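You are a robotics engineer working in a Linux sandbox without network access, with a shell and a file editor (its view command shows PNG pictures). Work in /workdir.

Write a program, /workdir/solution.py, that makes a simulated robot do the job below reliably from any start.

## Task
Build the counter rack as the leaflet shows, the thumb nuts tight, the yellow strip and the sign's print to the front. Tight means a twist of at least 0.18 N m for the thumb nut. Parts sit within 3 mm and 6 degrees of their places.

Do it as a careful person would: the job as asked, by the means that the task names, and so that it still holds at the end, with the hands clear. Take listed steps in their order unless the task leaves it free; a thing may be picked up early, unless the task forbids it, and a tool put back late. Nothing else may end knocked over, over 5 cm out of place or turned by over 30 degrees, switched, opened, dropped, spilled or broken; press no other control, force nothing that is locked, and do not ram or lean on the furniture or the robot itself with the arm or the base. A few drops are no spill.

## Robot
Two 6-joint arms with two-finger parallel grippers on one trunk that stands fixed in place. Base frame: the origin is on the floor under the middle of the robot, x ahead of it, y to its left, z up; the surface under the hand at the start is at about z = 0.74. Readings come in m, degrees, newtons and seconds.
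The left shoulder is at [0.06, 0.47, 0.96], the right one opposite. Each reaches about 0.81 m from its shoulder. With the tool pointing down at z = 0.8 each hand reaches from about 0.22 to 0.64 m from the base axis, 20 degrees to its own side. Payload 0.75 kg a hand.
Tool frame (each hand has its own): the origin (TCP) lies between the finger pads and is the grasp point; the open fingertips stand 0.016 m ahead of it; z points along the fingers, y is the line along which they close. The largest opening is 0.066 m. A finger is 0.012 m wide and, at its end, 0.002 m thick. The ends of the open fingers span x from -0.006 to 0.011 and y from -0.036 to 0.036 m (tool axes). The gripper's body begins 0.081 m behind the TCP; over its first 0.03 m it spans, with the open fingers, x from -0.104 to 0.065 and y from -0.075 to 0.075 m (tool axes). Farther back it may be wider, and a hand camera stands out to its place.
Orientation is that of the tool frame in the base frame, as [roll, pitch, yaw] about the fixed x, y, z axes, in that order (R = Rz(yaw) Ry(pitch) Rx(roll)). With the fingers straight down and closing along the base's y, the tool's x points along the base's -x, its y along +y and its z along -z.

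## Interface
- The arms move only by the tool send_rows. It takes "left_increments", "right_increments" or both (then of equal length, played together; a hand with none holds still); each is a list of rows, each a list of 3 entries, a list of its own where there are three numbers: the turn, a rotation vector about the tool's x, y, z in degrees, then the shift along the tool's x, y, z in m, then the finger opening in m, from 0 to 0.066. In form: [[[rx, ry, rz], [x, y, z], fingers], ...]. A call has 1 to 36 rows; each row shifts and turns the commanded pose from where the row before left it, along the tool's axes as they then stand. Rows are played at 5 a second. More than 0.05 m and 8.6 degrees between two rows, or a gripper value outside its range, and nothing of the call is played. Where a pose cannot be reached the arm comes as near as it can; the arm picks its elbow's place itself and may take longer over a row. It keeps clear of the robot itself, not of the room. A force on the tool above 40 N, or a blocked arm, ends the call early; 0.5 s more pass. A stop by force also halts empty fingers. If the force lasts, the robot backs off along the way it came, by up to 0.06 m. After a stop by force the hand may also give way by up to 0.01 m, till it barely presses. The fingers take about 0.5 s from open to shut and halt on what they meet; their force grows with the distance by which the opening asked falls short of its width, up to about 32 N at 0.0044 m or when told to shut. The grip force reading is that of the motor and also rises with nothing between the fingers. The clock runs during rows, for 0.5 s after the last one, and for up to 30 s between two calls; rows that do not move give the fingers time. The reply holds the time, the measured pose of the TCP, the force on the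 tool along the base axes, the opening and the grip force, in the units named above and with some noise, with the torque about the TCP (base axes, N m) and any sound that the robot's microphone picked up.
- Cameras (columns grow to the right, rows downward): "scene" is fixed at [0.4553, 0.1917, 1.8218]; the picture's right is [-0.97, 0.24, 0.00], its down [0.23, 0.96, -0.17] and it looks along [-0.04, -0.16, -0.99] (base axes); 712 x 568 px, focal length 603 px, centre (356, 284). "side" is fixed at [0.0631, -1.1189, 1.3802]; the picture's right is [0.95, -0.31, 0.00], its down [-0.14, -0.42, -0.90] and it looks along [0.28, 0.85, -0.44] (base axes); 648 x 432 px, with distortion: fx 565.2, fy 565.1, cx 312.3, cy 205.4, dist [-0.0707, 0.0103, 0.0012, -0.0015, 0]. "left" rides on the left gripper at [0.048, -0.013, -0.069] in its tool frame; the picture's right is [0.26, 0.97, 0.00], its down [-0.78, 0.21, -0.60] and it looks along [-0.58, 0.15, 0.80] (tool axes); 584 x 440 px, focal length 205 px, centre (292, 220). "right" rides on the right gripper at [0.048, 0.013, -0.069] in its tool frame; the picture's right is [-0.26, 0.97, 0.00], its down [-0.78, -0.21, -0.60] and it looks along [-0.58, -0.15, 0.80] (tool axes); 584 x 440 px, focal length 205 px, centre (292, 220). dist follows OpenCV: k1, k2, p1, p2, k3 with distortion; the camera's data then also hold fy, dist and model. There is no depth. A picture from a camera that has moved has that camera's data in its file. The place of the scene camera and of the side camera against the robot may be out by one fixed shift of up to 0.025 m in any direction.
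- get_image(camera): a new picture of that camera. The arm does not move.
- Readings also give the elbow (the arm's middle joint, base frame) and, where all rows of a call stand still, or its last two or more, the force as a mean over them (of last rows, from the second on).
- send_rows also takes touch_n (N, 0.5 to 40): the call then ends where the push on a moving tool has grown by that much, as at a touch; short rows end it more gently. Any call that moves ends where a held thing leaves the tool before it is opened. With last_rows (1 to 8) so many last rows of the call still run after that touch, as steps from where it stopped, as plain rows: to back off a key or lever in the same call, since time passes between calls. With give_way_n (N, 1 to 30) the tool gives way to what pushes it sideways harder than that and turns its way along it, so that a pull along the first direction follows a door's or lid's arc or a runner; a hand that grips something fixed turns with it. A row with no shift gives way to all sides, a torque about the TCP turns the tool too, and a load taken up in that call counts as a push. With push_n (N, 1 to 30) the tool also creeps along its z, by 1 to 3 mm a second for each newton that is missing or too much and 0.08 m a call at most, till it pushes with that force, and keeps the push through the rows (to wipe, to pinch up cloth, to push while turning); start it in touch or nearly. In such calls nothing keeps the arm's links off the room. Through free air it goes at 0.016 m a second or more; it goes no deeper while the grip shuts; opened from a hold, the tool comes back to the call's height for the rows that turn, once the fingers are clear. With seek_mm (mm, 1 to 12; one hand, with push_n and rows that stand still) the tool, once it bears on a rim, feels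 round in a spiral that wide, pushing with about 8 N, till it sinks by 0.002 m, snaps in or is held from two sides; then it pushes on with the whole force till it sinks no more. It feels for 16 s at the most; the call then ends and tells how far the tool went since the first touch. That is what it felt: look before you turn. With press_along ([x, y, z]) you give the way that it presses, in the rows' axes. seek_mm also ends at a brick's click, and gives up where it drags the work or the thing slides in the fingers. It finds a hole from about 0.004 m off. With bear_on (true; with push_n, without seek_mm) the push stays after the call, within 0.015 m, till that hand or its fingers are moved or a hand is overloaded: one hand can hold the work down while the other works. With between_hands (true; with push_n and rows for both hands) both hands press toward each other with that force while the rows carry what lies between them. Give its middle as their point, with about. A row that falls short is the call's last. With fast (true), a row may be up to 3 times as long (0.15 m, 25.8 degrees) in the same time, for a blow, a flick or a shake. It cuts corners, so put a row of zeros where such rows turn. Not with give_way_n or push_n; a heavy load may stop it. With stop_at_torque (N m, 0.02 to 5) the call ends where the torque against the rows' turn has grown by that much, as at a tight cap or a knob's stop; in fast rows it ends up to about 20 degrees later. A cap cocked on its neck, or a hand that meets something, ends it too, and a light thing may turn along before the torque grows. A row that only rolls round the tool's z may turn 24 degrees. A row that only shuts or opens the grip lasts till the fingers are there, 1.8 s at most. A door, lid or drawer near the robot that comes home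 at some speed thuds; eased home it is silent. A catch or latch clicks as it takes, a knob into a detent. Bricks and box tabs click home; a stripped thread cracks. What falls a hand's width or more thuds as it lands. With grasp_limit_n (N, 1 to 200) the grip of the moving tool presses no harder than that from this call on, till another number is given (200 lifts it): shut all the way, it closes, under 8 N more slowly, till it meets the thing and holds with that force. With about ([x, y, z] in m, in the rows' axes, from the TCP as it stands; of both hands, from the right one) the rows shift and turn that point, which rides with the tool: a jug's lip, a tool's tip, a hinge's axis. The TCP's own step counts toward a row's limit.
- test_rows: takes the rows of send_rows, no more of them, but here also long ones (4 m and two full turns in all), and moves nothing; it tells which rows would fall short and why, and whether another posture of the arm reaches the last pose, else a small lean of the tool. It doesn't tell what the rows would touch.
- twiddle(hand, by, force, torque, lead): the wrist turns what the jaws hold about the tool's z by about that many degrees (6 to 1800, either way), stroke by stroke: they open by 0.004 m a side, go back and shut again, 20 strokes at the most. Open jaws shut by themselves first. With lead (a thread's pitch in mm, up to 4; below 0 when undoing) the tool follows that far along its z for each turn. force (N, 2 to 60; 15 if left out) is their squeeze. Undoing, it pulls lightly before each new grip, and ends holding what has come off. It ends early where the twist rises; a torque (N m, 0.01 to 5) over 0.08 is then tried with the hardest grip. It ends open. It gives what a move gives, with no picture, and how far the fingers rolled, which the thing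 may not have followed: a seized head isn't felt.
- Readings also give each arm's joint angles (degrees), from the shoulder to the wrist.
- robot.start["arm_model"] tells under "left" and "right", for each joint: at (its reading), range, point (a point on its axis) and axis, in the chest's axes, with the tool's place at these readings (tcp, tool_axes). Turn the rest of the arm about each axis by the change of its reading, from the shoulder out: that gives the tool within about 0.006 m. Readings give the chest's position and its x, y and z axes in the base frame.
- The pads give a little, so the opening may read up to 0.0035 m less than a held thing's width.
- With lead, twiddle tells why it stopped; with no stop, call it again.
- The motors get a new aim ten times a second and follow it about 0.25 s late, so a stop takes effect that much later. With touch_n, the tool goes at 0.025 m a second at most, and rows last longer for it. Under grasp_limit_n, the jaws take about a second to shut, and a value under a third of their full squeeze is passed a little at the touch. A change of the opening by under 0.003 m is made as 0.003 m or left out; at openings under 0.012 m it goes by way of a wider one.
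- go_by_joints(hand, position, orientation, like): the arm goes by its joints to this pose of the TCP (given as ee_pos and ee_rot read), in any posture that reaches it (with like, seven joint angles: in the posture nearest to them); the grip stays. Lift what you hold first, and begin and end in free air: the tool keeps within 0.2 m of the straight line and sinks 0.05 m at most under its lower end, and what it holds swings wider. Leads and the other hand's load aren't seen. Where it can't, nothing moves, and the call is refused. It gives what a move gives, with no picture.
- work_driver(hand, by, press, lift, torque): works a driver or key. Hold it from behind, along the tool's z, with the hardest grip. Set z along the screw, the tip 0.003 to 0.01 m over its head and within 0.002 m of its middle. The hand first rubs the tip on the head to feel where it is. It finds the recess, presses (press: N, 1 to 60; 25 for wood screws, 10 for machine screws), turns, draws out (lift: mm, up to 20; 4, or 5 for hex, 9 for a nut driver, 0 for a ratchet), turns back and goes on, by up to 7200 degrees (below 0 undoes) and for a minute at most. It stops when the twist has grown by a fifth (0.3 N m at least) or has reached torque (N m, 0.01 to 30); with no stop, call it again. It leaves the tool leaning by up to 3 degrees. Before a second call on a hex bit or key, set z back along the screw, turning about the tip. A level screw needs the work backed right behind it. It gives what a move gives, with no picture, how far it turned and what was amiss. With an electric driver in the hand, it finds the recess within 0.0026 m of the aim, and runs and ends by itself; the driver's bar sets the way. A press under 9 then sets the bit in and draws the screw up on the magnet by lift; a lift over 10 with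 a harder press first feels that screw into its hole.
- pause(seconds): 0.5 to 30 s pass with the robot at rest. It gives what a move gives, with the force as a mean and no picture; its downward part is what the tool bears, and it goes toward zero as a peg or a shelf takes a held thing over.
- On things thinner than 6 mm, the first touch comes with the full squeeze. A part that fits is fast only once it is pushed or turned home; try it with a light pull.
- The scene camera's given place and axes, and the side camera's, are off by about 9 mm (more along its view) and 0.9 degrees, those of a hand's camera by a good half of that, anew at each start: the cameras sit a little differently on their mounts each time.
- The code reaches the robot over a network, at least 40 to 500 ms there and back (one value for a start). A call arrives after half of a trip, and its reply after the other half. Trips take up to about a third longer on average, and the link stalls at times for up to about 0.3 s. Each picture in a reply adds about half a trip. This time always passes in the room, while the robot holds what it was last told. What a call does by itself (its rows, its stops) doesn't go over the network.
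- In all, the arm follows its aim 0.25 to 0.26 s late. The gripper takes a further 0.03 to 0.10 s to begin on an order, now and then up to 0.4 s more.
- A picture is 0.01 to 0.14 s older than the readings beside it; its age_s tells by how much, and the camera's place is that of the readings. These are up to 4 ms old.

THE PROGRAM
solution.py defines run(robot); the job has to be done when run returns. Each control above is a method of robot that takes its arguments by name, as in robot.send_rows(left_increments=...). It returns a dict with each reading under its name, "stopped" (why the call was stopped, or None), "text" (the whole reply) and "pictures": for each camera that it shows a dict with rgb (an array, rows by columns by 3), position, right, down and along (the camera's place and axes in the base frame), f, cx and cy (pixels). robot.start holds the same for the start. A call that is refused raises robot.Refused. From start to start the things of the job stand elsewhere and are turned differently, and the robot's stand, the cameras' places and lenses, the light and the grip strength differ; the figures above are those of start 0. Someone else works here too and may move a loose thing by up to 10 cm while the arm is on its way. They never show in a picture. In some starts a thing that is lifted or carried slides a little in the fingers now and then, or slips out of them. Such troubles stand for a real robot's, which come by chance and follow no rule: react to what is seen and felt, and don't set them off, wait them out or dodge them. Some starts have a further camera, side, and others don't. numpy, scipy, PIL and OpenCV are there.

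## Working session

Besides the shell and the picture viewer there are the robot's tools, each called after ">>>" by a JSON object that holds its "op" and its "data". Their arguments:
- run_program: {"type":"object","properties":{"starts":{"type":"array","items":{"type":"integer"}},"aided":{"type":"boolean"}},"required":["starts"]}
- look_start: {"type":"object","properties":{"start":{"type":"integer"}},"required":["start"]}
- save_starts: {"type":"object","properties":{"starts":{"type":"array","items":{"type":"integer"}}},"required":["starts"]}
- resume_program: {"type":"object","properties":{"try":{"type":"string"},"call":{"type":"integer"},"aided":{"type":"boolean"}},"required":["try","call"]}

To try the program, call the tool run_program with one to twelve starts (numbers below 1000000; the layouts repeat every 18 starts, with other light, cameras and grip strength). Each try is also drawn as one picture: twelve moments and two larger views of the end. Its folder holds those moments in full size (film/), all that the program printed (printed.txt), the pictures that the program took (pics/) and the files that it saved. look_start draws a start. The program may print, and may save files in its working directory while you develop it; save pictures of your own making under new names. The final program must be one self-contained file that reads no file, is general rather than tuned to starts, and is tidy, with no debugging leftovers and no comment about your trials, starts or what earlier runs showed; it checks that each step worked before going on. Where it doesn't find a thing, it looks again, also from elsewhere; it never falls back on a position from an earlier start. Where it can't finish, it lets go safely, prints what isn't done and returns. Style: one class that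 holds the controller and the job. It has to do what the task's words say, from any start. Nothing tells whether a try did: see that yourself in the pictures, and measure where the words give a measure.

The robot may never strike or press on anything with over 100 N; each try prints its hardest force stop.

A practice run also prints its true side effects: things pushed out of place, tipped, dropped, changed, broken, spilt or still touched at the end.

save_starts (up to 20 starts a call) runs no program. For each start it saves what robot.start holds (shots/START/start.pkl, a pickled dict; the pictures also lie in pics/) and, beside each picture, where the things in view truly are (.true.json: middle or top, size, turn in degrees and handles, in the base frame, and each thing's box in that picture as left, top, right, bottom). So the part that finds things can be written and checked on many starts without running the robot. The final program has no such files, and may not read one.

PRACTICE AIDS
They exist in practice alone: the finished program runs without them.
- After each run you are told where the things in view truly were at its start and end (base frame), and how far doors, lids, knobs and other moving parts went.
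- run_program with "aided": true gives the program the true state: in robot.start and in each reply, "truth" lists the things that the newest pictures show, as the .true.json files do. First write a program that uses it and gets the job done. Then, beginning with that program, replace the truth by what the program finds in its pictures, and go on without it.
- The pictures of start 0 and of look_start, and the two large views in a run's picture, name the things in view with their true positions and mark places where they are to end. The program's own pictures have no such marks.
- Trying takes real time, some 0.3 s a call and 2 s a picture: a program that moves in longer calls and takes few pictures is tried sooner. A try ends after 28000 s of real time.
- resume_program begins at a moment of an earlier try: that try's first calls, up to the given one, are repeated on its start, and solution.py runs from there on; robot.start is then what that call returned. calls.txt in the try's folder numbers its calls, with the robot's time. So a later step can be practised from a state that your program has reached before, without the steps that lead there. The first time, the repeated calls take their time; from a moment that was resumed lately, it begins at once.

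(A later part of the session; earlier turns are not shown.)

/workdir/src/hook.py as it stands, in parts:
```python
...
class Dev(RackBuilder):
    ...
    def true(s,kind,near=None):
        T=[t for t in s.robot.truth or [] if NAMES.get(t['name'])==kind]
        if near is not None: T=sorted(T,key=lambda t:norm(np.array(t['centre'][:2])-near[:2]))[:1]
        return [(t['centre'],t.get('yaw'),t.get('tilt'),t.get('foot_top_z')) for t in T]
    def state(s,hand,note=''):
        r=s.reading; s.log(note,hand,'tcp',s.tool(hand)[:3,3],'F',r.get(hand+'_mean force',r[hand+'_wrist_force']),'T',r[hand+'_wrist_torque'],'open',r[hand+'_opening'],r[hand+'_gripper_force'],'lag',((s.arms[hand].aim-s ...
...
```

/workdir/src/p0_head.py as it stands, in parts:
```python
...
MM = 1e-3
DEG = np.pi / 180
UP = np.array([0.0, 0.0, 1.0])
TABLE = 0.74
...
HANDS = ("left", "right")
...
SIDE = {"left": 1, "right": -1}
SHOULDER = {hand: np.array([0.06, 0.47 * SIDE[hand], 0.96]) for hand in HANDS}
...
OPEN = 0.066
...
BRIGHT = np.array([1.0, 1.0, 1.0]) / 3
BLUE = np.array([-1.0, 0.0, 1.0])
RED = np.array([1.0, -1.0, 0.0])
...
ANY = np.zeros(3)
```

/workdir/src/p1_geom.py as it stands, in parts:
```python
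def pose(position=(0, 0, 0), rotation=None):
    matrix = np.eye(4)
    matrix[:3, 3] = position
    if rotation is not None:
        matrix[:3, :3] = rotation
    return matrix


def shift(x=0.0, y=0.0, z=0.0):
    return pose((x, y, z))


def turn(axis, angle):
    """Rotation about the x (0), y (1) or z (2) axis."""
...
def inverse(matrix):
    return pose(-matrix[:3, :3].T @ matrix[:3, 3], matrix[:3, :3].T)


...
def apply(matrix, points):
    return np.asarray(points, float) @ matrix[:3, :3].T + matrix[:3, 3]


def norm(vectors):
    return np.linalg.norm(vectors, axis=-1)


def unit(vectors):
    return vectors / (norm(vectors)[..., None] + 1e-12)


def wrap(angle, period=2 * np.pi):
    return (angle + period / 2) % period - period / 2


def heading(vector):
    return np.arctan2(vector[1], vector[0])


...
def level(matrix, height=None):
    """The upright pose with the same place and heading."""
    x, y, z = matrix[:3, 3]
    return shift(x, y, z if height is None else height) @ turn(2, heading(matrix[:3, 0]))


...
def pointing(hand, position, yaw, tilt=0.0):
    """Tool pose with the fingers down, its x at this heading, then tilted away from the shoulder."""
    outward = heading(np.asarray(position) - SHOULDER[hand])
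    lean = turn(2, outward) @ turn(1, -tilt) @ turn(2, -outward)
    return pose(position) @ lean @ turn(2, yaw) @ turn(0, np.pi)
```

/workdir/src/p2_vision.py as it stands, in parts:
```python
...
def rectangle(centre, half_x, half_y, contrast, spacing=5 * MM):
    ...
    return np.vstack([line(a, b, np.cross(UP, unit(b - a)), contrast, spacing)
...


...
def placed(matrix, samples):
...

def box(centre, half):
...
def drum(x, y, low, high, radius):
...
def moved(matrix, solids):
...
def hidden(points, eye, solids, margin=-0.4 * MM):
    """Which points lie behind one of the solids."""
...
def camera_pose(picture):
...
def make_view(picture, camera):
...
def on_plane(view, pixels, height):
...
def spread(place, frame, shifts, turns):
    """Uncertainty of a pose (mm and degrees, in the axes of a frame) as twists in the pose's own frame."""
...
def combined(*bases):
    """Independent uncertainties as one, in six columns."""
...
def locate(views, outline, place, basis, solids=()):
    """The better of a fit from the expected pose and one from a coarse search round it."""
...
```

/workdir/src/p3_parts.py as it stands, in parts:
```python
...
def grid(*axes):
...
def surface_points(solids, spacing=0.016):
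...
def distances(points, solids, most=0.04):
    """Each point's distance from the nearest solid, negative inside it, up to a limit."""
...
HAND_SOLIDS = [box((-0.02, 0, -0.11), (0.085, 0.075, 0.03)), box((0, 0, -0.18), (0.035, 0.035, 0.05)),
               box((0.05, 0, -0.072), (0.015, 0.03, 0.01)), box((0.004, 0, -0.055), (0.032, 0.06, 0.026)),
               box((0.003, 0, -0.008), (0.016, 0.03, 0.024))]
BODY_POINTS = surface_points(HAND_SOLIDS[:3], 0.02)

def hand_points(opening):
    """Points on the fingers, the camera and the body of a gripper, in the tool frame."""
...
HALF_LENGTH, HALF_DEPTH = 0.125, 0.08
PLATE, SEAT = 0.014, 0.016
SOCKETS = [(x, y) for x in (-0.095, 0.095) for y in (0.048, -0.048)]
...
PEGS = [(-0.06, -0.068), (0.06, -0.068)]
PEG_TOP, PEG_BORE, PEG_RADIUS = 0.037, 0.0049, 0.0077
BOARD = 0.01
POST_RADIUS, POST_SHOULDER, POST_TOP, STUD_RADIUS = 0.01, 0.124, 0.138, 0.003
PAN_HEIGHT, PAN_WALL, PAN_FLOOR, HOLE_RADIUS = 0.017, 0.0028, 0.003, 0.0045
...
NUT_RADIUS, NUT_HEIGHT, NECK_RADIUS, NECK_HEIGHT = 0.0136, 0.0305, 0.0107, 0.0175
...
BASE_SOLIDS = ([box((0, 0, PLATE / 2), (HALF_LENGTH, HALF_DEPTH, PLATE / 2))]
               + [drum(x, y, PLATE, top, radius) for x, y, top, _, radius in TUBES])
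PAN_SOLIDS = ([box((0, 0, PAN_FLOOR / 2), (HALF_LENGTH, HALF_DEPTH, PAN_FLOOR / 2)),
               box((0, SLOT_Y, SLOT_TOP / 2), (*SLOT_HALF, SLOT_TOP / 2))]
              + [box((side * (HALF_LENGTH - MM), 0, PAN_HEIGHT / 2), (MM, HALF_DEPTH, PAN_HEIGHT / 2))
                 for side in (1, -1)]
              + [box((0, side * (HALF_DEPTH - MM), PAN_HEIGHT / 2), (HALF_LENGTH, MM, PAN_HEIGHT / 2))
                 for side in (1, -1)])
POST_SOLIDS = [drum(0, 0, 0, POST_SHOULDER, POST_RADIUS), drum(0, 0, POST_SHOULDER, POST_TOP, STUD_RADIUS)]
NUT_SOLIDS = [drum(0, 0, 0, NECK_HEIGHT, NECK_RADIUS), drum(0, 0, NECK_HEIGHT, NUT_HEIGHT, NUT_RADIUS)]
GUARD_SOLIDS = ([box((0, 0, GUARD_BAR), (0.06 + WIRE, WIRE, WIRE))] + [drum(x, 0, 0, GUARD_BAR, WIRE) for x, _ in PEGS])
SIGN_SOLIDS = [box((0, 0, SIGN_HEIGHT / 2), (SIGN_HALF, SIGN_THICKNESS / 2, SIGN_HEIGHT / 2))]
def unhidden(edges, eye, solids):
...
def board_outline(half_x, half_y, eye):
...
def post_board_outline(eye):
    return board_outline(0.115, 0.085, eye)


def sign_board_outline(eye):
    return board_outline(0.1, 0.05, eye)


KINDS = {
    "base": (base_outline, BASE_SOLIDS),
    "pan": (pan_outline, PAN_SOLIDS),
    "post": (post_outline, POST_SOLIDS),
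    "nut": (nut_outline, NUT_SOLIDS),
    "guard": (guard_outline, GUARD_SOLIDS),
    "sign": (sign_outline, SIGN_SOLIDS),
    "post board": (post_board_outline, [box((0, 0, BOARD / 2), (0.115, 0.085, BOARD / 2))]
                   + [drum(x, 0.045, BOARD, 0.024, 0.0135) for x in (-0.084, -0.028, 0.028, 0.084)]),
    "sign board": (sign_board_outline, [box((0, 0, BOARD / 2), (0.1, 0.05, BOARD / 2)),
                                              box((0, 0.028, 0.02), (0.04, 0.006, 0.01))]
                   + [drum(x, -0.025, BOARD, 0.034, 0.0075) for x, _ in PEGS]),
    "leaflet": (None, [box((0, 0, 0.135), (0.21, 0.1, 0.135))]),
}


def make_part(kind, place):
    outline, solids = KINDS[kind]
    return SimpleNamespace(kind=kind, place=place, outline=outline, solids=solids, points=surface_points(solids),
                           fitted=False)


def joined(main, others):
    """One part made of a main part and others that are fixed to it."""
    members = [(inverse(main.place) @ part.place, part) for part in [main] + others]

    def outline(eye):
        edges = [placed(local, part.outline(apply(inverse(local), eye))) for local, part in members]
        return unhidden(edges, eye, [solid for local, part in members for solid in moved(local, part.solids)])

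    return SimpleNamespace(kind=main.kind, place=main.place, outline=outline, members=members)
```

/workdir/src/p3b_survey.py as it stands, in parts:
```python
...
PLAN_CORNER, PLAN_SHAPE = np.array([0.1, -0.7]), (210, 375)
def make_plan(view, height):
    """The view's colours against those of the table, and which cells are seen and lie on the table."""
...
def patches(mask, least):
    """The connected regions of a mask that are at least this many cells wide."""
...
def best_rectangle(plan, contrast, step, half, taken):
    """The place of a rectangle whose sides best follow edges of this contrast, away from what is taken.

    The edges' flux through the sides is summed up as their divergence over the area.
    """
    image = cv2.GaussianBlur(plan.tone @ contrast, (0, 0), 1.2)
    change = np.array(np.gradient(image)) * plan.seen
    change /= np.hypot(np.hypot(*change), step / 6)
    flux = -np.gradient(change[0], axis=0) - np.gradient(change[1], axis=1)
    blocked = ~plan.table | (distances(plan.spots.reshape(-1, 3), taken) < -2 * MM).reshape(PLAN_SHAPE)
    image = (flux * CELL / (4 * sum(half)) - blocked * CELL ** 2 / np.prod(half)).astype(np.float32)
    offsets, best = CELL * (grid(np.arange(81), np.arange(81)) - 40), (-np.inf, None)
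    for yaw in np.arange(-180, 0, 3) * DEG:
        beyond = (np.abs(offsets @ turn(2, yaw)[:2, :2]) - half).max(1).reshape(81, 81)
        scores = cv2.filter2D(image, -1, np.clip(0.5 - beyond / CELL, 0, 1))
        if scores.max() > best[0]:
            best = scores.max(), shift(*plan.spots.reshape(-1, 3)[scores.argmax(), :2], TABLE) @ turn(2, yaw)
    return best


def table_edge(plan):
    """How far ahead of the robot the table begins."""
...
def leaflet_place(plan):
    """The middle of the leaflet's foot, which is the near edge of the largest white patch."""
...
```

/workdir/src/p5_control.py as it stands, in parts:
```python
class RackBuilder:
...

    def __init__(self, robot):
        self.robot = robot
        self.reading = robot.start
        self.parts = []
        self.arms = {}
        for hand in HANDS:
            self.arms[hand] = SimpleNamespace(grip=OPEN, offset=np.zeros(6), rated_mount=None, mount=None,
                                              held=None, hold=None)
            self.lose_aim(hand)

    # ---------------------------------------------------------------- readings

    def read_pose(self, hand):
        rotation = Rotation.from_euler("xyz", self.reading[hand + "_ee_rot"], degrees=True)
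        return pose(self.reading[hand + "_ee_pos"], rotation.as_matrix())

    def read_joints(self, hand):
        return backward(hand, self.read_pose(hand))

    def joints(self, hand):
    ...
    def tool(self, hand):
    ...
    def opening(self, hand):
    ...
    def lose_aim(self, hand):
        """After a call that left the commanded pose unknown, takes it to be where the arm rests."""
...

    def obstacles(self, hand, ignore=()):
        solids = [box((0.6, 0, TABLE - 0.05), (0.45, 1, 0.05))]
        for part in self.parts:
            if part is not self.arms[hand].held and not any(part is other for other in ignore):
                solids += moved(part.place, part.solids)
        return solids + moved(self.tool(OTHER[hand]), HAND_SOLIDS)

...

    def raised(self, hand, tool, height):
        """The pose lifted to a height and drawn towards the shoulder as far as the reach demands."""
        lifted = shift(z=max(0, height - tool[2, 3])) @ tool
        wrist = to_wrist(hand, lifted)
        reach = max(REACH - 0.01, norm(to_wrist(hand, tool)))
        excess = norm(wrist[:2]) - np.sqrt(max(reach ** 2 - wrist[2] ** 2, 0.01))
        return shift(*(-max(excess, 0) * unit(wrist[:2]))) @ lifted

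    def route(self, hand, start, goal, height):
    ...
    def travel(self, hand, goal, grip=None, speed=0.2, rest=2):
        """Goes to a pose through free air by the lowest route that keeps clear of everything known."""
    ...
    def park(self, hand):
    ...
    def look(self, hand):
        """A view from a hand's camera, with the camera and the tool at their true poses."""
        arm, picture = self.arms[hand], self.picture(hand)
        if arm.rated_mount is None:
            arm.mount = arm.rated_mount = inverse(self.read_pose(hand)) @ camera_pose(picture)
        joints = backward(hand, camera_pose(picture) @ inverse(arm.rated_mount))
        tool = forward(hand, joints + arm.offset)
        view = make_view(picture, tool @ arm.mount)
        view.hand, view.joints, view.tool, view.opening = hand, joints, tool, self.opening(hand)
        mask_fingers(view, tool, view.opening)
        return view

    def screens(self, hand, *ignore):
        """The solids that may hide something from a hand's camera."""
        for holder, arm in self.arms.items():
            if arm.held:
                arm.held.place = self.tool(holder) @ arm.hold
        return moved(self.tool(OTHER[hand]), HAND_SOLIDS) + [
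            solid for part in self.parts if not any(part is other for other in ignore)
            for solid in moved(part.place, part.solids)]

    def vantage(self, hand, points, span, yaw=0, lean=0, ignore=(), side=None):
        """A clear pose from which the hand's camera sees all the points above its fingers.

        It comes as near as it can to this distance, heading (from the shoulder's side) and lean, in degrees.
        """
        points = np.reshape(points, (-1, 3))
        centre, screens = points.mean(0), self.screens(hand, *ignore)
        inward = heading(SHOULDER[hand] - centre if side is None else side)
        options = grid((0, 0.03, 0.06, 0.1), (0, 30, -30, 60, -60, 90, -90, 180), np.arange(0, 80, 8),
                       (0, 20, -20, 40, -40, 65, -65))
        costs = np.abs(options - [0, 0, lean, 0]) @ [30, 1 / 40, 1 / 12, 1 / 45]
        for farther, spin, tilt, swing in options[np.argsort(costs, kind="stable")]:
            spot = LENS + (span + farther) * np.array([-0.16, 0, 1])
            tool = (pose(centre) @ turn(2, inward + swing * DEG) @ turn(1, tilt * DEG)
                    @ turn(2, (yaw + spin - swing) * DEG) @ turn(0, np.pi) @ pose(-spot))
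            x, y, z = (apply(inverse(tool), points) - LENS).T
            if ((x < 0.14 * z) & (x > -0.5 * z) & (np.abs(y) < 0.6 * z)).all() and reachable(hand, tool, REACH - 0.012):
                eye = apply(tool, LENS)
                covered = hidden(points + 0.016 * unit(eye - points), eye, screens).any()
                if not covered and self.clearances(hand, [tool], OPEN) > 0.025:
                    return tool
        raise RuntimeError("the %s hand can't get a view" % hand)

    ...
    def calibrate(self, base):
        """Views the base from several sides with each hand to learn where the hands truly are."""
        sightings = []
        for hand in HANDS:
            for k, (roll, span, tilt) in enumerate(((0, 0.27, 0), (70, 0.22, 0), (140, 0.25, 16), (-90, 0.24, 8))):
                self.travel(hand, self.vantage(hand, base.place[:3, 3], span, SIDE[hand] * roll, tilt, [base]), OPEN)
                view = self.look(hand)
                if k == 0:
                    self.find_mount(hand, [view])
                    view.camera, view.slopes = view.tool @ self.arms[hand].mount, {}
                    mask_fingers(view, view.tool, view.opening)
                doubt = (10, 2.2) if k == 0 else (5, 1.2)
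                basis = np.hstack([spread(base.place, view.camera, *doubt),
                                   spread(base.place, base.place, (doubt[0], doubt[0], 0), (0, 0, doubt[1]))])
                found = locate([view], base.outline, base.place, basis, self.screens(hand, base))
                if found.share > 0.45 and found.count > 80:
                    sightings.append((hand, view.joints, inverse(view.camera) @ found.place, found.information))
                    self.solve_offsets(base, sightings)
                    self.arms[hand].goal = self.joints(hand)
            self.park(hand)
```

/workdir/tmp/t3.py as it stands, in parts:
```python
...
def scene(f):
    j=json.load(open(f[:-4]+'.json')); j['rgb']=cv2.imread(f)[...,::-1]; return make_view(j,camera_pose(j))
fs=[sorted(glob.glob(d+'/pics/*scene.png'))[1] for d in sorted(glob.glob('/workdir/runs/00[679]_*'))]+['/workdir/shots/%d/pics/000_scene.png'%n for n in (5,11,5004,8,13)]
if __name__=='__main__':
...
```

```bash
cd /workdir; python3 - <<'E'
import glob,json,collections
C=collections.Counter()
for f in glob.glob('shots/*/pics/000_*.json'):
    if 'true' in f: continue
    j=json.load(open(f)); C[(f.split('_')[-1],'dist' in j,round(j['f']/50)*50)]+=1
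print(C)
E
cp -r src tmp/src_bak1
cd src; python3 - <<'E'
import re
def sub(f,a,b,n=1):
    s=open(f).read(); assert a in s,(f,a); open(f,'w').write(s.replace(a,b,n))
s=open('p3_parts.py').read()
i=s.index('KINDS = {')
s=s[:i]+'''KINDS = {
    "base": (base_outline, BASE_SOLIDS),
    "pan": (pan_outline, PAN_SOLIDS),
    "post": (post_outline, POST_SOLIDS),
    "nut": (nut_outline, NUT_SOLIDS),
    "guard": (guard_outline, GUARD_SOLIDS),
    "sign": (sign_outline, SIGN_SOLIDS),
    "post board": (post_board_outline, [box((0, 0, BOARD / 2), (*POST_BOARD_HALF, BOARD / 2))]
                   + [drum(x, y, BOARD, 0.024, 0.0135) for x, y in CUPS]),
    "sign board": (sign_board_outline, [box((0, 0, BOARD / 2), (*SIGN_BOARD_HALF, BOARD / 2)),
                                        box((0, HOLDER_Y, 0.02), (0.04, 0.006, 0.01))]
                   + [drum(x, STAND_Y, BOARD, 0.034, 0.0075) for x, _ in PEGS]),
    "leaflet": (None, moved(turn(0, -20 * DEG), [box((0, 0.05, 0.15), (0.22, 0.05, 0.15))])),
    "hand": (None, HAND_SOLIDS),
}
# The flat things: the contrast against the table and its size, and the height of the edge that shows it.
FLAT = {"base": (BLUE, 0.5, PLATE), "pan": (BLUE, 0.5, PAN_HEIGHT),
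        "post board": (-BRIGHT, 0.25, BOARD), "sign board": (-BRIGHT, 0.25, BOARD)}


def make_part(kind, place, carrier=None):
    outline, solids = KINDS[kind]
    return SimpleNamespace(kind=kind, place=place, carrier=carrier, outline=outline, solids=solids,
                           points=surface_points(solids), fitted=False, examined=False)


def solids_of(parts):
    return [solid for part in parts for solid in moved(part.place, part.solids)]


def without(parts, others):
    return [part for part in parts if not any(part is other for other in others)]


def joined(parts):
    """The outline of several parts together, in the frame of the first."""
    members = [(inverse(parts[0].place) @ part.place, part) for part in parts]

    def outline(eye):
        edges = [placed(local, part.outline(apply(inverse(local), eye))) for local, part in members]
        return unhidden(edges, eye, [solid for local, part in members for solid in moved(local, part.solids)])

    return outline if len(parts) > 1 else parts[0].outline
'''
s=s.replace('BOARD = 0.01\n','''BOARD, POST_BOARD_HALF, SIGN_BOARD_HALF = 0.01, (0.115, 0.085), (0.1, 0.05)
CUPS = [(x, 0.045) for x in (-0.084, -0.028, 0.028, 0.084)]
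STAND_Y, HOLDER_Y = -0.025, 0.028
''').replace('board_outline(0.115, 0.085, eye)','board_outline(*POST_BOARD_HALF, eye)').replace('board_outline(0.1, 0.05, eye)','board_outline(*SIGN_BOARD_HALF, eye)')
open('p3_parts.py','w').write(s)

sub('p3b_survey.py','''    """The place of a rectangle whose sides best follow edges of this contrast, away from what is taken.''','''    """The place of the rectangle whose sides best follow edges of this contrast, away from what is taken.''')
sub('p3b_survey.py','''    change = np.array(np.gradient(image)) * plan.seen
''','''    room = distances(plan.spots.reshape(-1, 3), taken).reshape(PLAN_SHAPE)
    change = np.array(np.gradient(image)) * plan.seen * (room > 6 * MM)
''')
sub('p3b_survey.py','''    blocked = ~plan.table | (distances(plan.spots.reshape(-1, 3), taken) < -2 * MM).reshape(PLAN_SHAPE)
''','''    blocked = ~plan.table | (room < -2 * MM)
''')
sub('p3b_survey.py','''    return best


def table_edge''','''    return best[1]


def footprint(place, half):
    return moved(place, [box((0, 0, 0), (*half[:2], 0.3))])


def red_spots(view):
    """The middles of the red patches in a view, the largest first, with their areas in pixels."""
    redness = view.tone @ RED
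    red = (redness - np.median(redness) > 0.3) & view.free
    return sorted(((patch.sum(), np.argwhere(patch).mean(0)[::-1]) for patch in patches(red, 4)),
                  key=lambda spot: -spot[0])


def table_edge''')

s=open('p5_control.py').read()
a=s.index('    def __init__'); b=s.index('    # ---------------------------------------------------------------- readings')
s=s[:a]+'''    def __init__(self, robot):
        self.robot = robot
        self.reading = robot.start
        self.arms = {}
        for hand in HANDS:
            self.arms[hand] = SimpleNamespace(grip=OPEN, offset=np.zeros(6), rated_mount=None, mount=None,
                                              held=None, hold=None)
            self.lose_aim(hand)
        self.scene_fix, self.table_edge, self.watched = np.eye(4), None, None
        self.base, self.pan, self.leaflet, post_board, sign_board = self.parts = [
            make_part(kind, np.eye(4)) for kind in ("base", "pan", "leaflet", "post board", "sign board")]
        self.guard = make_part("guard", shift(0, STAND_Y, BOARD), sign_board)
        self.sign = make_part("sign", shift(0, HOLDER_Y, BOARD), sign_board)
        self.parts += [self.guard, self.sign] + [make_part("post", shift(x, y, BOARD), post_board) for x, y in CUPS]

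'''+s[b:]
a=s.index('    def obstacles'); b=s.index('    def raised')
s=s[:a]+'''    def others(self, hand, ignore):
        """The solids of all parts but these and of the hands but this one."""
        for holder, arm in self.arms.items():
            if arm.held:
                arm.held.place = self.tool(holder) @ arm.hold
        hands = without(HANDS, [hand, *ignore])
        return (solids_of(without(self.parts, ignore))
                + [solid for other in hands for solid in moved(self.tool(other), HAND_SOLIDS)])

    def clearances(self, hand, tools, opening, ignore=(), loaded=True):
        """How far the hand, with what it holds, is from everything else at each of these poses."""
        arm, points = self.arms[hand], hand_points(opening)
        if arm.held and loaded:
            points = np.vstack([points, apply(arm.hold, arm.held.points)])
        swept = np.vstack([apply(tool, points) for tool in tools])
        gaps = distances(swept, [TABLE_TOP] + self.others(hand, [arm.held, *ignore]), 0.05).reshape(len(tools), -1)
        return (gaps - 0.04 * np.clip(-points[:, 2], 0, 0.1)).min(1)

'''+s[b:]
a=s.index('    def screens'); b=s.index('    def vantage')
s=s[:a]+s[b:]
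s=s.replace('self.screens(hand, *ignore)','self.others(hand, ignore)').replace('self.screens(hand, base)','self.others(hand, [base])')
s=s.replace("def vantage(self, hand, points, span, yaw=0, lean=0, ignore=(), side=None):","def vantage(self, hand, points, span, yaw=0, lean=0, ignore=(), aside=0):").replace("inward = heading(SHOULDER[hand] - centre if side is None else side)","inward = heading(SHOULDER[hand] - centre) + aside * DEG")
open('p5_control.py','w').write(s)
sub('p3_parts.py','BODY_POINTS = ','TABLE_TOP = box((0.6, 0, TABLE - 0.05), (0.45, 1, 0.05))\nBODY_POINTS = ')
E
cat > p6_survey.py <<'E'

    # ---------------------------------------------------------------- finding things

    def of_kind(self, kind):
        return [part for part in self.parts if part.kind == kind]

    def with_load(self, part):
        return [part] + [other for other in self.parts if other.carrier is part]

    def shift_parts(self, parts, change):
        for part in parts:
            part.place = change @ part.place

    def find(self, parts, view, doubt, swivel, guess=None):
        """Fits resting parts as one to a view; they may be this far (mm, degrees) from where they are expected."""
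        guess = parts[0].place if guess is None else guess
        basis = spread(guess, pose(guess[:3, 3]), (doubt, doubt, 1.5), (0.2, 0.2, swivel))
        if parts[0].kind in FLAT:
            basis = combined(basis, spread(guess, view.camera, view.doubt, 0.3))
        found = locate([view], joined(parts), guess, basis, self.others(view.hand, parts))
        found.seen = found.count >= 15 and found.share >= 0.45
        if not found.seen:
            found.place, found.doubt = guess, basis
        found.change = found.place @ inverse(parts[0].place)
        return found

    def sight(self, parts, view, doubt, swivel):
        """Measures resting parts and takes along what they carry or are fitted to."""
        found, main = self.find(parts, view, doubt, swivel), parts[0]
        self.shift_parts(self.with_load(self.base if main is self.pan and main.fitted else main), found.change)
        return found

    def overhead(self):
        picture = self.picture("scene")
        view = make_view(picture, self.scene_fix @ camera_pose(picture))
        view.hand, view.doubt = None, 12 if self.table_edge is None else 3
        return view

    def overviews(self):
        """Views of the table: from the scene camera, and then, if more are wanted, from each hand."""
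        for hand in HANDS:
            self.park(hand)
        yield self.overhead()
        for hand in HANDS[::-1]:
            for side in (0.3, 0.05):
                if self.arms[hand].held is None:
                    self.travel(hand, pointing(hand, (0.36, side * SIDE[hand], 1.06), 0, 20 * DEG)
                                @ turn(2, -SIDE[hand] * np.pi / 4), OPEN)
                    yield self.look(hand)
            self.park(hand)

    def spot_flat(self, part, view, taken):
        """Looks for a flat thing with its load where it was, and else at the rectangles that are like it."""
        parts = self.with_load(part)
        best = self.find(parts, view, 6, 2) if part.place[2, 3] > TABLE / 2 else None
        if best is None or best.share < 0.6:
            top = self.pan if part is self.base and self.pan.fitted else part
            contrast, step, edge = FLAT[top.kind]
            plan, half = make_plan(view, TABLE + top.place[2, 3] - part.place[2, 3] + edge), part.solids[0].half[:2]
            for _ in range(2):
                place = best_rectangle(plan, contrast, step, half, taken)
                taken = taken + footprint(place, half)
                for guess in (place, place @ turn(2, np.pi)):
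                    found = self.find(parts, view, 5, 2, guess)
                    if best is None or found.count * found.share > best.count * best.share:
                        best = found
        if best.seen:
            self.shift_parts(parts, level(best.place, TABLE) @ inverse(part.place))
            part.examined = False
        return best

    def floor_at(self, view, pixel, above):
        """The spot on the table or on a flat thing that has something this far above it at a pixel."""
        spots = [on_plane(view, pixel, TABLE + above) - above * UP]
        for part in self.parts:
            if part.kind in FLAT:
                plate = part.solids[0].half
                spot = on_plane(view, pixel, part.place[2, 3] + 2 * plate[2] + above) - above * UP
                if (np.abs(apply(inverse(part.place), spot)) < plate)[:2].all():
                    spots.append(spot)
        return max(spots, key=lambda spot: spot[2])

    def spot_nuts(self, view):
        """Takes red patches of a nut's size that nothing known accounts for to be the missing nuts."""
        eye = view.camera[:3, 3]
        for area, pixel in red_spots(view):
            spot = self.floor_at(view, pixel, NECK_HEIGHT)
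            middle = spot + NECK_HEIGHT * UP
            size = np.sqrt(area) * norm(middle - eye) / view.focal
            known = solids_of(self.of_kind("nut") + [self.sign, self.leaflet])
            if (len(self.of_kind("nut")) < 4 and 0.015 < size < 0.05 and reachable_spot(spot)
                    and not hidden((middle + 0.02 * unit(middle - eye))[None], eye, known, 6 * MM)[0]):
                self.parts.append(make_part("nut", pose(spot)))

    def survey(self):
        """Finds the flat things with their loads, and the nuts that aren't known."""
        missing = [part for part in self.parts if part.kind in FLAT and not part.fitted
                   and all(arm.held is not part for arm in self.arms.values())]
        taken = []
        for view in self.overviews():
            if view.hand is None:
                plan = make_plan(view, TABLE)
                self.leaflet.place, edge = leaflet_place(plan), table_edge(plan)
                taken = footprint(self.leaflet.place @ shift(y=0.15), (0.21, 0.15))
            for part in list(missing):
                if self.spot_flat(part, view, taken).seen:
                    missing = without(missing, [part])
                    taken = taken + footprint(part.place, part.solids[0].half)
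            self.spot_nuts(view)
            if not missing and len(self.of_kind("nut")) == 4:
                break
        return edge, missing
E
cat >> p3b_survey.py <<'E'


def reachable_spot(spot):
    return min(norm((spot - shoulder)[:2]) for shoulder in SHOULDER.values()) < 0.75 and spot[0] > 0.15
E
cat > ../tmp/t4.py <<'E'
import sys,os,glob,json,pickle,time; import numpy as np,cv2
src=''.join(open(f).read() for f in sorted(glob.glob('/workdir/src/p[0-6]*_*.py')) if 'hands' not in f); exec(src)
np.set_printoptions(precision=3, suppress=True, linewidth=170)
fs=[sorted(glob.glob(d+'/pics/*scene.png'))[1] for d in sorted(glob.glob('/workdir/runs/00[679]_*'))]
st=pickle.load(open('/workdir/shots/0/start.pkl','rb'))
st.update(left_ee_pos=[.28,.68,1.05],right_ee_pos=[.28,-.68,1.05])
class T(RackBuilder):
    def picture(s,c): j=json.load(open(s.f[:-4]+'.json')); j['rgb']=cv2.imread(s.f)[...,::-1]; return j
    def overviews(s): s.v=s.overhead(); yield s.v
    def find(s,parts,*a):
        f=super().find(parts,*a); s.L.setdefault(parts[0].kind,[]).append('%d/%.2f'%(f.count,f.share)); return f
for f in fs:
    b=T(SimpleNamespace(start=st)); b.f=f; b.L={}; t=time.time(); e,m=b.survey()
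    print(f.split('/')[3],round(time.time()-t,1),round(e,3),[p.kind for p in m],len(b.of_kind('nut')))
    for p in b.parts:
        if p.kind in FLAT: print('    ',p.kind,p.place[:2,3],round(heading(p.place[:3,0])/DEG),b.L[p.kind])
E
cd ..; python3 tmp/t4.py
```

```text
Counter({('left.json', False, 200): 36, ('right.json', False, 200): 36, ('side.json', True, 550): 32, ('scene.json', False, 800): 12, ('scene.json', False, 650): 7, ('scene.json', False, 600): 6, ('scene.json', False, 550): 4, ('scene.json', False, 700): 4, ('side.json', True, 500): 4, ('scene.json', False, 500): 2, ('scene.json', False, 750): 1})
006_start1 8.1 0.264 [] 4
     base [0.472 0.026] -90 ['173/0.45', '188/0.49', '379/0.99', '333/0.88']
     pan [0.394 0.317] -104 ['435/0.83', '407/0.74', '91/0.14', '67/0.12']
     post board [ 0.471 -0.259] -90 ['481/0.93', '104/0.19', '39/0.33', '35/0.08']
     sign board [0.566 0.304] -90 ['273/0.84', '131/0.45', '18/0.07', '10/0.06']
006_start14 8.8 0.284 [] 4
     base [0.491 0.129] -90 ['380/1.00', '337/0.90', '171/0.45', '182/0.48']
     pan [0.425 0.465] -87 ['501/0.79', '425/0.77', '138/0.22', '85/0.16']
     post board [ 0.492 -0.156] -90 ['450/0.88', '150/0.28', '4/0.01', '19/0.05']
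     sign board [0.582 0.405] -93 ['266/0.81', '144/0.49', '15/0.06', '12/0.07']
006_start4 8.7 0.14 [] 4
     base [0.329 0.129] -89 ['178/0.47', '168/0.44', '368/0.98', '332/0.88']
     pan [0.307 0.402] -93 ['499/0.91', '498/0.79', '108/0.20', '64/0.10']
     post board [ 0.359 -0.187] -91 ['478/0.90', '104/0.20', '112/0.21', '133/0.25']
     sign board [0.489 0.447] -101 ['221/0.78', '111/0.34', '16/0.06', '10/0.04']
006_start7 9.5 0.26 [] 4
     base [0.471 0.083] -91 ['377/0.99', '331/0.88', '182/0.48', '194/0.51']
     pan [0.38  0.358] -90 ['535/0.82', '471/0.82', '144/0.23', '129/0.23']
     post board [ 0.457 -0.203] -88 ['450/0.91', '162/0.33', '100/0.27', '60/0.12']
     sign board [0.601 0.409] -77 ['269/0.82', '131/0.49', '13/0.06', '7/0.03']
007_start0 8.1 0.22 [] 4
     base [0.43  0.014] -90 ['373/0.98', '333/0.88', '182/0.48', '167/0.44']
     pan [0.336 0.316] 97 ['415/0.75', '462/0.88', '62/0.11', '54/0.09']
     post board [ 0.429 -0.272] -90 ['462/0.88', '187/0.36', '102/0.20', '160/0.32']
     sign board [0.518 0.295] -98 ['246/0.79', '184/0.58', '28/0.10', '28/0.10']
007_start10 8.1 0.316 [] 4
     base [0.525 0.079] -91 ['368/0.97', '332/0.88', '172/0.45', '186/0.49']
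     pan [0.447 0.429] -86 ['541/0.86', '399/0.76', '99/0.16', '90/0.16']
     post board [ 0.523 -0.206] -91 ['457/0.88', '232/0.43', '118/0.25', '135/0.27']
     sign board [0.621 0.383] -92 ['244/0.74', '111/0.41', '56/0.18', '48/0.17']
007_start16 8.6 0.3 [] 4
     base [0.506 0.031] -89 ['368/0.96', '329/0.87', '175/0.46', '192/0.51']
     pan [0.416 0.394] -90 ['507/0.80', '417/0.76', '110/0.19', '83/0.17']
     post board [ 0.509 -0.255] -89 ['417/0.81', '195/0.37', '97/0.20', '89/0.18']
     sign board [0.595 0.31 ] -90 ['265/0.81', '128/0.44', '23/0.11', '20/0.12']
007_start2 8.7 0.336 [] 4
     base [0.473 0.036] 90 ['177/0.46', '194/0.51', '329/0.86', '366/0.97']
     pan [0.464 0.326] -104 ['379/0.80', '402/0.68', '128/0.23', '118/0.26']
     post board [ 0.543 -0.248] -90 ['439/0.85', '145/0.27', '124/0.27', '133/0.26']
     sign board [0.648 0.367] -94 ['269/0.83', '127/0.44', '63/0.20', '44/0.14']
009_start4 9.2 0.14 [] 4
     base [0.329 0.129] -89 ['176/0.47', '174/0.46', '368/0.98', '332/0.88']
     pan [0.307 0.402] -93 ['500/0.91', '506/0.80', '80/0.15', '66/0.10']
     post board [ 0.359 -0.187] -91 ['481/0.91', '114/0.22', '123/0.23', '134/0.25']
     sign board [0.489 0.447] -101 ['223/0.78', '121/0.37', '9/0.04', '8/0.03']
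009_start6 8.3 0.22 [] 4
     base [0.403 0.088] -90 ['170/0.45', '163/0.43', '368/0.97', '328/0.86']
     pan [0.352 0.408] -78 ['488/0.89', '450/0.86', '105/0.18', '99/0.15']
     post board [ 0.436 -0.212] -86 ['410/0.76', '110/0.21', '205/0.40', '126/0.25']
     sign board [0.54  0.412] -87 ['219/0.68', '185/0.59', '20/0.12', '3/0.01']
```

```bash
cd /workdir/src; git mv 2>/dev/null; mv p6_hands.py ../tmp/old_p6_hands.py
python3 - <<'E'
def sub(f,a,b,n=1):
    s=open(f).read(); assert a in s,(f,a); open(f,'w').write(s.replace(a,b,n))
sub('p6_survey.py','''        if best is None or best.share < 0.6:
            top = self.pan if part is self.base and self.pan.fitted else part
            contrast, step, edge = FLAT[top.kind]
            plan, half = make_plan(view, TABLE + top.place[2, 3] - part.place[2, 3] + edge), part.solids[0].half[:2]
            for _ in range(2):
                place = best_rectangle(plan, contrast, step, half, taken)
                taken = taken + footprint(place, half)
                for guess in (place, place @ turn(2, np.pi)):
                    found = self.find(parts, view, 5, 2, guess)
                    if best is None or found.count * found.share > best.count * best.share:
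                        best = found
        if best.seen:
            self.shift_parts(parts, level(best.place, TABLE) @ inverse(part.place))
            part.examined = False
        return best
''','''        top = self.pan if part is self.base and self.pan.fitted else part
        contrast, step, edge = FLAT[top.kind]
        plan, half = make_plan(view, TABLE + top.place[2, 3] - part.place[2, 3] + edge), part.solids[0].half[:2]
        for _ in range(3):
            if best is not None and best.share > 0.66:
                break
            place = best_rectangle(plan, contrast, step, half, taken)
            taken = taken + footprint(place, half)
            for guess in (place, place @ turn(2, np.pi)):
                found = self.find(parts, view, 5, 2, guess)
                if best is None or found.count * found.share > best.count * best.share:
                    best = found
        if best.share < 0.55:
            return False
        self.shift_parts(parts, level(best.place, TABLE) @ inverse(part.place))
        part.examined = False
        return True
''')
sub('p6_survey.py','if self.spot_flat(part, view, taken).seen:','if self.spot_flat(part, view, taken):')
sub('p6_survey.py','self.leaflet.place, edge = leaflet_place(plan), table_edge(plan)','self.leaflet.place, self.table_edge = leaflet_place(plan), table_edge(plan)')
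sub('p6_survey.py','''        return edge, missing
''','''        if missing:
            raise RuntimeError("the %s isn't found" % missing[0].kind)

    def get_bearings(self):
        """Surveys the table, calibrates the hands on the base, and the scene camera after them."""
        self.scene_fix = None
        self.survey()
        surveyed, rest = self.base.place, without(self.parts, [self.base])
        self.calibrate(self.base)
        found = self.find([self.base], self.overhead(), 3, 1, surveyed)
        if not found.seen:
            raise RuntimeError("the base has been moved")
        self.scene_fix = inverse(found.change)
        self.shift_parts(rest, self.base.place @ inverse(surveyed))
        self.parts = without(self.parts, self.of_kind("nut"))
        self.survey()
''')
sub('p6_survey.py','''        view = make_view(picture, self.scene_fix @ camera_pose(picture))
        view.hand, view.doubt = None, 12 if self.table_edge is None else 3
''','''        fix, doubt = (np.eye(4), 12) if self.scene_fix is None else (self.scene_fix, 3)
        view = make_view(picture, fix @ camera_pose(picture))
        view.hand, view.doubt = None, doubt
''')
sub('p5_control.py','self.scene_fix, self.table_edge, self.watched = np.eye(4), None, None','self.scene_fix = self.table_edge = self.watched = None')
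sub('p5_control.py','view.hand, view.joints, view.tool, view.opening = hand, joints, tool, self.opening(hand)','view.hand, view.joints, view.tool, view.opening, view.doubt = hand, joints, tool, self.opening(hand), 1.5')
sub('p5_control.py','''                    self.arms[hand].goal = self.joints(hand)
            self.park(hand)''','''                    self.arms[hand].goal = self.joints(hand)
            self.park(hand)
            if sum(sighting[0] == hand for sighting in sightings) < 3:
                raise RuntimeError("the %s hand doesn't see the base" % hand)''')
E
cat >> p3b_survey.py <<'E'


# The base's state on the table is its x, y and heading.
FACING = -np.pi / 2


def lying_at(state):
    return shift(state[0], state[1], TABLE) @ turn(2, state[2])


def laid_out(states, points):
    """Points of the base's plate for each of several states."""
    spots = np.array(points)[:, :2] @ [1, 1j] * np.exp(1j * states[:, 2:]) + states[:, :2] @ [[1], [1j]]
    return np.stack([spots.real, spots.imag, np.full(spots.shape, TABLE + PLATE / 2)], -1)


def crowding(states, solids):
    """A cost for each state that rises as the base comes near one of the solids."""
    rim = laid_out(states, surface_points([box((0, 0, 0), (HALF_LENGTH, HALF_DEPTH, MM))], 0.32 / 20)[::2])
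    gaps = distances(rim.reshape(-1, 3), solids, 0.025).reshape(len(states), -1).min(1)
    return ((0.025 - gaps) / 0.012) ** 2


def base_route(place, solids, edge):
    """States that take the base to where it faces the robot and each stud is right under a hand's reach.

    It turns on the spot, where there is room for that. The route is empty if the base stands well already.
    """
    start = np.array([*place[:2, 3], FACING + wrap(heading(place[:3, 0]) - FACING)])
    goals = np.vstack([start, grid(edge + np.arange(0.06, 0.2, 0.007), np.arange(-0.1, 0.22, 0.007),
                                   FACING + np.arange(-12, 13, 4) * DEG)])
    studs = laid_out(goals, SOCKETS)
    stretch = np.min([norm((studs - shoulder)[..., :2]) for shoulder in SHOULDER.values()], 0).max(1)
    overhang = edge + 0.032 - studs[..., 0].min(1)
    costs = ((np.maximum(stretch - 0.55, 0) / 0.012) ** 2 + (np.maximum(overhang + 0.005, 0) / 0.015) ** 2
             + ((goals[:, 2] - FACING) / (20 * DEG)) ** 2 + 5 * norm(goals[:, :2] - start[:2]))
    shortlist = np.r_[0, np.flatnonzero(costs < costs.min() + 30)]
    goals, costs = goals[shortlist], costs[shortlist] + crowding(goals[shortlist], solids)
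    if costs[0] < costs.min() + 1:
        return []
    goal, routes = goals[costs.argmin()], []
    for spot in goal[:2] + grid(np.arange(-0.02, 0.05, 0.01), np.arange(-0.06, 0.061, 0.008)):
        corners = np.array([start, (*spot, start[2]), (*spot, goal[2]), goal])
        sizes = norm(np.diff(corners, axis=0) * [1, 1, 0.12])
        states = np.vstack([np.linspace(a, b, 2 + int(size / 0.012))[1:]
                            for a, b, size in zip(corners, corners[1:], sizes)])
        crowd = crowding(states, solids)
        routes.append((crowd.max() + crowd.mean() + 10 * sizes.sum() + 300 * max(0, edge + 0.07 - spot[0]), states))
    return list(min(routes, key=lambda route: route[0])[1])
E
python3 - <<'E'
s=open('/workdir/src/p3b_survey.py').read()
s=s.replace("rim = laid_out(states, surface_points([box((0, 0, 0), (HALF_LENGTH, HALF_DEPTH, MM))], 0.32 / 20)[::2])","""corners = grid((-HALF_LENGTH, HALF_LENGTH), (-HALF_DEPTH, HALF_DEPTH))
    rim = laid_out(states, np.vstack([corners, rectangle(np.zeros(3), HALF_LENGTH, HALF_DEPTH, ANY, 0.014)[:, :2]]))""")
open('/workdir/src/p3b_survey.py','w').write(s)
E
cat >> lib.py <<'E'
NAMES={'rack base':'base','top pan':'pan','rack post':'post','thumb nut':'nut','wire guard':'guard','price sign':'sign'}
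def layout(n):
    T={}
    for f in glob.glob(f'/workdir/shots/{n}/pics/*.true.json'):
        for t in json.load(open(f))['things']: T[(t['name'],tuple(t['centre']))]=t
    P=[]
    for t in T.values():
        k=NAMES.get(t['name'])
        if k: P.append(make_part(k,shift(t['centre'][0],t['centre'][1],t['centre'][2]-t['size'][2]/2 if k in('post','nut','guard','sign') else TABLE)@turn(2,t.get('yaw',0)*DEG)))
    of=lambda k:[p for p in P if p.kind==k]
    Q=sorted(of('post'),key=lambda p:-p.place[1,3]); c=np.mean([p.place[:3,3] for p in Q],0)
    P.append(make_part('post board',shift(c[0],c[1],TABLE)@turn(2,heading(Q[-1].place[:3,3]-Q[0].place[:3,3]))@shift(y=-.045)))
    P.append(make_part('sign board',of('guard')[0].place@shift(0,.025,-.01)))
    x0=round((c[0]-.045-.038)/.05)*.05+.038; edge=x0-.208
    P.append(make_part('leaflet',shift(edge+.42,c[1]+.285,TABLE)@turn(2,-np.pi/2)))
    return P,edge
E
cat > ../tmp/t5.py <<'E'
import sys; sys.path.insert(0,'/workdir/src')
from lib import *
for n in range(18):
    P,e=layout(n); b=[p for p in P if p.kind=='base'][0]; S=solids_of(without(P,[b])); t=time.time()
    R=base_route(b.place,S,e); g=np.array(R if R else [[*b.place[:2,3],heading(b.place[:3,0])]])
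    st=laid_out(g[-1:],SOCKETS)[0]; r={h:norm((st-SHOULDER[h])[:,:2]) for h in HANDS}; gap=lambda c:(25-12*np.sqrt(c)).round()
    c=crowding(g,S)
    print(n,len(R),g[-1,:2],round(g[-1,2]/DEG),'over',round((e+.032-st[:,0].min())*1e3),'gap',gap(c[-1]),gap(c.max()),'L',r['left'].round(3),'R',r['right'].round(3),round(time.time()-t,1))
E
python3 ../tmp/t5.py
```

```text
0 7 [0.381 0.033] -90 over -71 gap 25.0 24.0 L [0.503 0.438 0.647 0.598] R [0.703 0.657 0.55  0.491] 0.9
1 9 [0.403 0.012] -90 over -43 gap 25.0 25.0 L [0.534 0.468 0.677 0.627] R [0.697 0.648 0.55  0.487] 0.8
2 40 [0.411 0.005] -90 over -1 gap 24.0 20.0 L [0.544 0.478 0.688 0.637] R [0.696 0.646 0.551 0.486] 0.9
3 10 [0.396 0.019] -90 over -36 gap 25.0 25.0 L [0.524 0.458 0.668 0.617] R [0.699 0.651 0.55  0.488] 0.8
4 5 [0.338 0.068] -90 over -78 gap 25.0 25.0 L [0.448 0.384 0.594 0.548] R [0.712 0.673 0.55  0.499] 1.0
5 9 [0.396 0.019] -90 over -36 gap 25.0 25.0 L [0.524 0.458 0.668 0.617] R [0.699 0.651 0.55  0.488] 0.8
6 7 [0.346 0.061] -90 over -36 gap 25.0 25.0 L [0.458 0.394 0.605 0.557] R [0.71  0.67  0.549 0.497] 0.8
7 12 [0.361 0.054] -90 over -1 gap 20.0 20.0 L [0.474 0.409 0.619 0.57 ] R [0.711 0.669 0.553 0.498] 0.8
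8 36 [0.418 0.012] -94 over -1 gap 22.0 22.0 L [0.552 0.479 0.685 0.628] R [0.706 0.661 0.554 0.495] 0.8
9 7 [0.381 0.159] -90 over -71 gap 25.0 25.0 L [0.428 0.348 0.549 0.489] R [0.813 0.774 0.649 0.6  ] 0.9
10 16 [0.425 0.201] -94 over -8 gap 4.0 -0.0 L [0.456 0.366 0.548 0.476] R [0.87  0.834 0.702 0.658] 0.6
11 10 [0.361 0.054] -90 over -1 gap 22.0 16.0 L [0.474 0.409 0.619 0.57 ] R [0.711 0.669 0.553 0.498] 0.7
12 10 [0.396 0.019] -90 over -36 gap 25.0 25.0 L [0.524 0.458 0.668 0.617] R [0.699 0.651 0.55  0.488] 0.8
13 17 [0.425 0.208] -86 over -8 gap 4.0 -0.0 L [0.438 0.354 0.549 0.484] R [0.876 0.83  0.721 0.664] 0.7
14 10 [0.41  0.187] -90 over -50 gap 24.0 24.0 L [0.44  0.356 0.549 0.484] R [0.851 0.81  0.689 0.638] 1.0
15 8 [0.403 0.012] -90 over -43 gap 25.0 25.0 L [0.534 0.468 0.677 0.627] R [0.697 0.648 0.55  0.487] 0.7
16 9 [0.403 0.012] -90 over -43 gap 25.0 25.0 L [0.534 0.468 0.677 0.627] R [0.697 0.648 0.55  0.487] 0.6
17 9 [0.41  0.005] -90 over -50 gap 25.0 25.0 L [0.543 0.478 0.687 0.636] R [0.695 0.645 0.55  0.485] 0.7
```

```bash
cd /workdir/src; python3 - <<'E'
def sub(f,a,b,n=1):
    s=open(f).read(); assert a in s,(f,a); open(f,'w').write(s.replace(a,b,n))
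f='p3b_survey.py'
sub(f,'''    stretch = np.min([norm((studs - shoulder)[..., :2]) for shoulder in SHOULDER.values()], 0).max(1)
    overhang = edge + 0.032 - studs[..., 0].min(1)
    costs = ((np.maximum(stretch - 0.55, 0) / 0.012) ** 2 + (np.maximum(overhang + 0.005, 0) / 0.015) ** 2
             + ((goals[:, 2] - FACING) / (20 * DEG)) ** 2 + 5 * norm(goals[:, :2] - start[:2]))
''','''    stretch = norm((studs - [SHOULDER[hand] for hand in STUD_HANDS])[..., :2]).max(1)
    overhang = edge + 0.036 - studs[..., 0].min(1)
    costs = ((np.maximum(stretch - 0.55, 0) / 0.016) ** 2 + (np.maximum(overhang, 0) / 0.012) ** 2
             + ((goals[:, 2] - FACING) / (20 * DEG)) ** 2 + 5 * norm(goals[:, :2] - start[:2]))
''')
sub(f,'''def base_route(place, solids, edge):''','''def base_route(place, others, edge):''')
sub(f,'''    start = np.array([*place[:2, 3], FACING''','''    solids = [solid for part in others for solid in footprint(part.place @ part.solids[0].frame, part.solids[0].half)]
    start = np.array([*place[:2, 3], FACING''')
sub(f,'return ((0.025 - gaps) / 0.012) ** 2','return ((0.025 - gaps) / 0.012) ** 2 + np.maximum(0.008 - gaps, 0) / MM')
sub(f,'FACING = -np.pi / 2\n','FACING = -np.pi / 2\nSTUD_HANDS = ["left" if x < 0 else "right" for x, _ in SOCKETS]\n')
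sub(f,'where it faces the robot and each stud is right under a hand\'s reach.','where it faces the robot and a hand can stand upright over each stud.')
sub('../tmp/t5.py','R=base_route(b.place,S,e)','R=base_route(b.place,without(P,[b]),e)')
E
python3 ../tmp/t5.py
```

```text
0 8 [0.374 0.04 ] -90 over -64 gap 25.0 25.0 L [0.493 0.428 0.638 0.589] R [0.705 0.661 0.551 0.493] 0.4
1 9 [0.403 0.012] -90 over -43 gap 25.0 25.0 L [0.534 0.468 0.677 0.627] R [0.697 0.648 0.55  0.487] 0.3
2 40 [0.411 0.005] -90 over -1 gap 24.0 20.0 L [0.544 0.478 0.688 0.637] R [0.696 0.646 0.551 0.486] 0.4
3 10 [0.396 0.019] -90 over -36 gap 25.0 25.0 L [0.524 0.458 0.668 0.617] R [0.699 0.651 0.55  0.488] 0.3
4 6 [0.331 0.075] -90 over -71 gap 25.0 25.0 L [0.438 0.374 0.585 0.538] R [0.715 0.678 0.552 0.502] 0.4
5 9 [0.396 0.019] -90 over -36 gap 25.0 25.0 L [0.524 0.458 0.668 0.617] R [0.699 0.651 0.55  0.488] 0.3
6 7 [0.346 0.061] -90 over -36 gap 25.0 25.0 L [0.458 0.394 0.605 0.557] R [0.71  0.67  0.549 0.497] 0.4
7 12 [0.361 0.054] -90 over -1 gap 20.0 20.0 L [0.474 0.409 0.619 0.57 ] R [0.711 0.669 0.553 0.498] 0.4
8 36 [0.418 0.012] -94 over -1 gap 22.0 22.0 L [0.552 0.479 0.685 0.628] R [0.706 0.661 0.554 0.495] 0.4
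9 12 [0.318 0.11 ] -94 over -1 gap 17.0 17.0 L [0.412 0.34  0.547 0.495] R [0.741 0.712 0.567 0.529] 0.5
10 13 [0.404 0.047] -90 over 6 gap 12.0 12.0 L [0.511 0.442 0.65  0.597] R [0.727 0.68  0.576 0.515] 0.3
11 12 [0.375 0.061] -98 over -2 gap 23.0 16.0 L [0.495 0.417 0.618 0.558] R [0.724 0.691 0.554 0.511] 0.3
12 10 [0.396 0.019] -90 over -36 gap 25.0 25.0 L [0.524 0.458 0.668 0.617] R [0.699 0.651 0.55  0.488] 0.3
13 14 [0.404 0.047] -90 over 6 gap 12.0 12.0 L [0.511 0.442 0.65  0.597] R [0.727 0.68  0.576 0.515] 0.3
14 14 [0.354 0.096] -90 over 6 gap 11.0 11.0 L [0.441 0.372 0.58  0.53 ] R [0.744 0.705 0.582 0.531] 0.4
15 8 [0.403 0.012] -90 over -43 gap 25.0 25.0 L [0.534 0.468 0.677 0.627] R [0.697 0.648 0.55  0.487] 0.3
16 9 [0.403 0.012] -90 over -43 gap 25.0 25.0 L [0.534 0.468 0.677 0.627] R [0.697 0.648 0.55  0.487] 0.3
17 9 [0.41  0.005] -90 over -50 gap 25.0 25.0 L [0.543 0.478 0.687 0.636] R [0.695 0.645 0.55  0.485] 0.3
```

```bash
cd /workdir; ls runs/015_start4 runs/016_start4 | tr '\n' ' '; python3 tools_m.py tmp/a.png 2 1.0 $(ls runs/016_start4/pics/*right.png | tail -4)
```

```text
runs/015_start4: calls.pkl calls.txt film film.png log.txt printed.txt solution.py views.pkl  runs/016_start4: calls.pkl calls.txt film film.png log.txt printed.txt solution.py views.pkl ls: cannot access 'runs/016_start4/pics/*right.png': No such file or directory
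Traceback (most recent call last):
  File "/workdir/tools_m.py", line 12, in <module>
    h=max(i.shape[0] for i in ims); w=max(i.shape[1] for i in ims)
ValueError: max() iterable argument is empty
```

View /workdir/tmp/a.png

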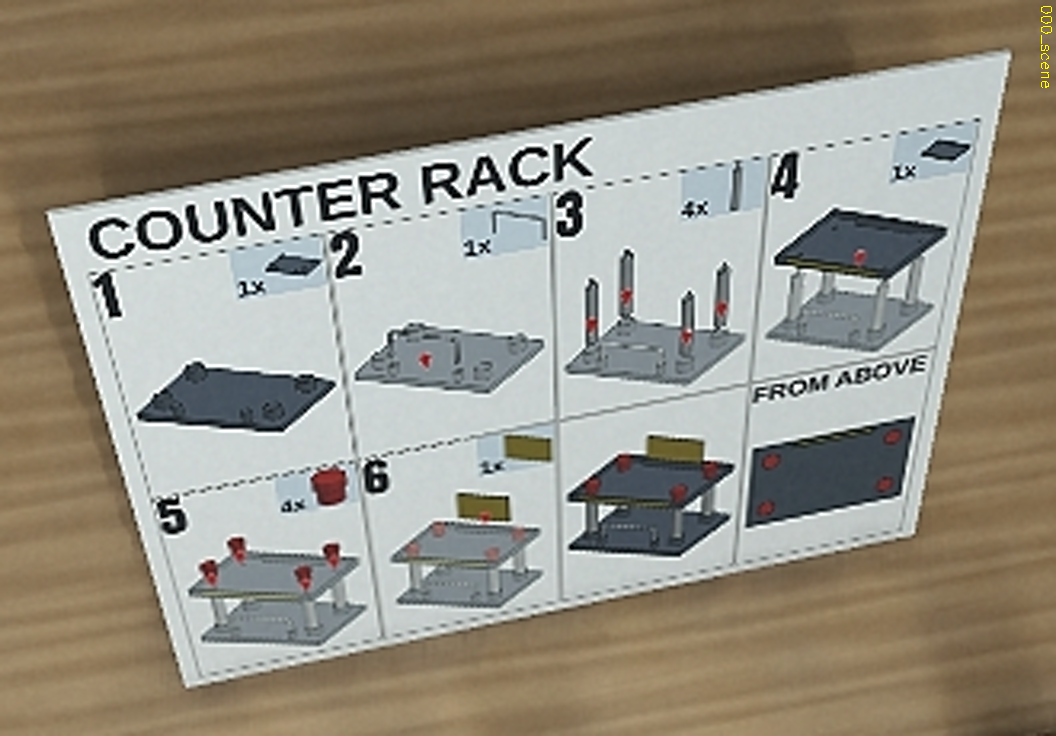

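```bash
cd /workdir; ls runs/017_start4/pics/*right.png | tail -12 | xargs -n1 basename | tr '\n' ' '; python3 tools_m.py tmp/a.png 2 1.1 $(ls runs/017_start4/pics/*right.png | tail -8 | head -4)
```

```text
240_right.png 247_right.png 250_right.png 255_right.png 260_right.png 271_right.png 275_right.png 278_right.png 
```

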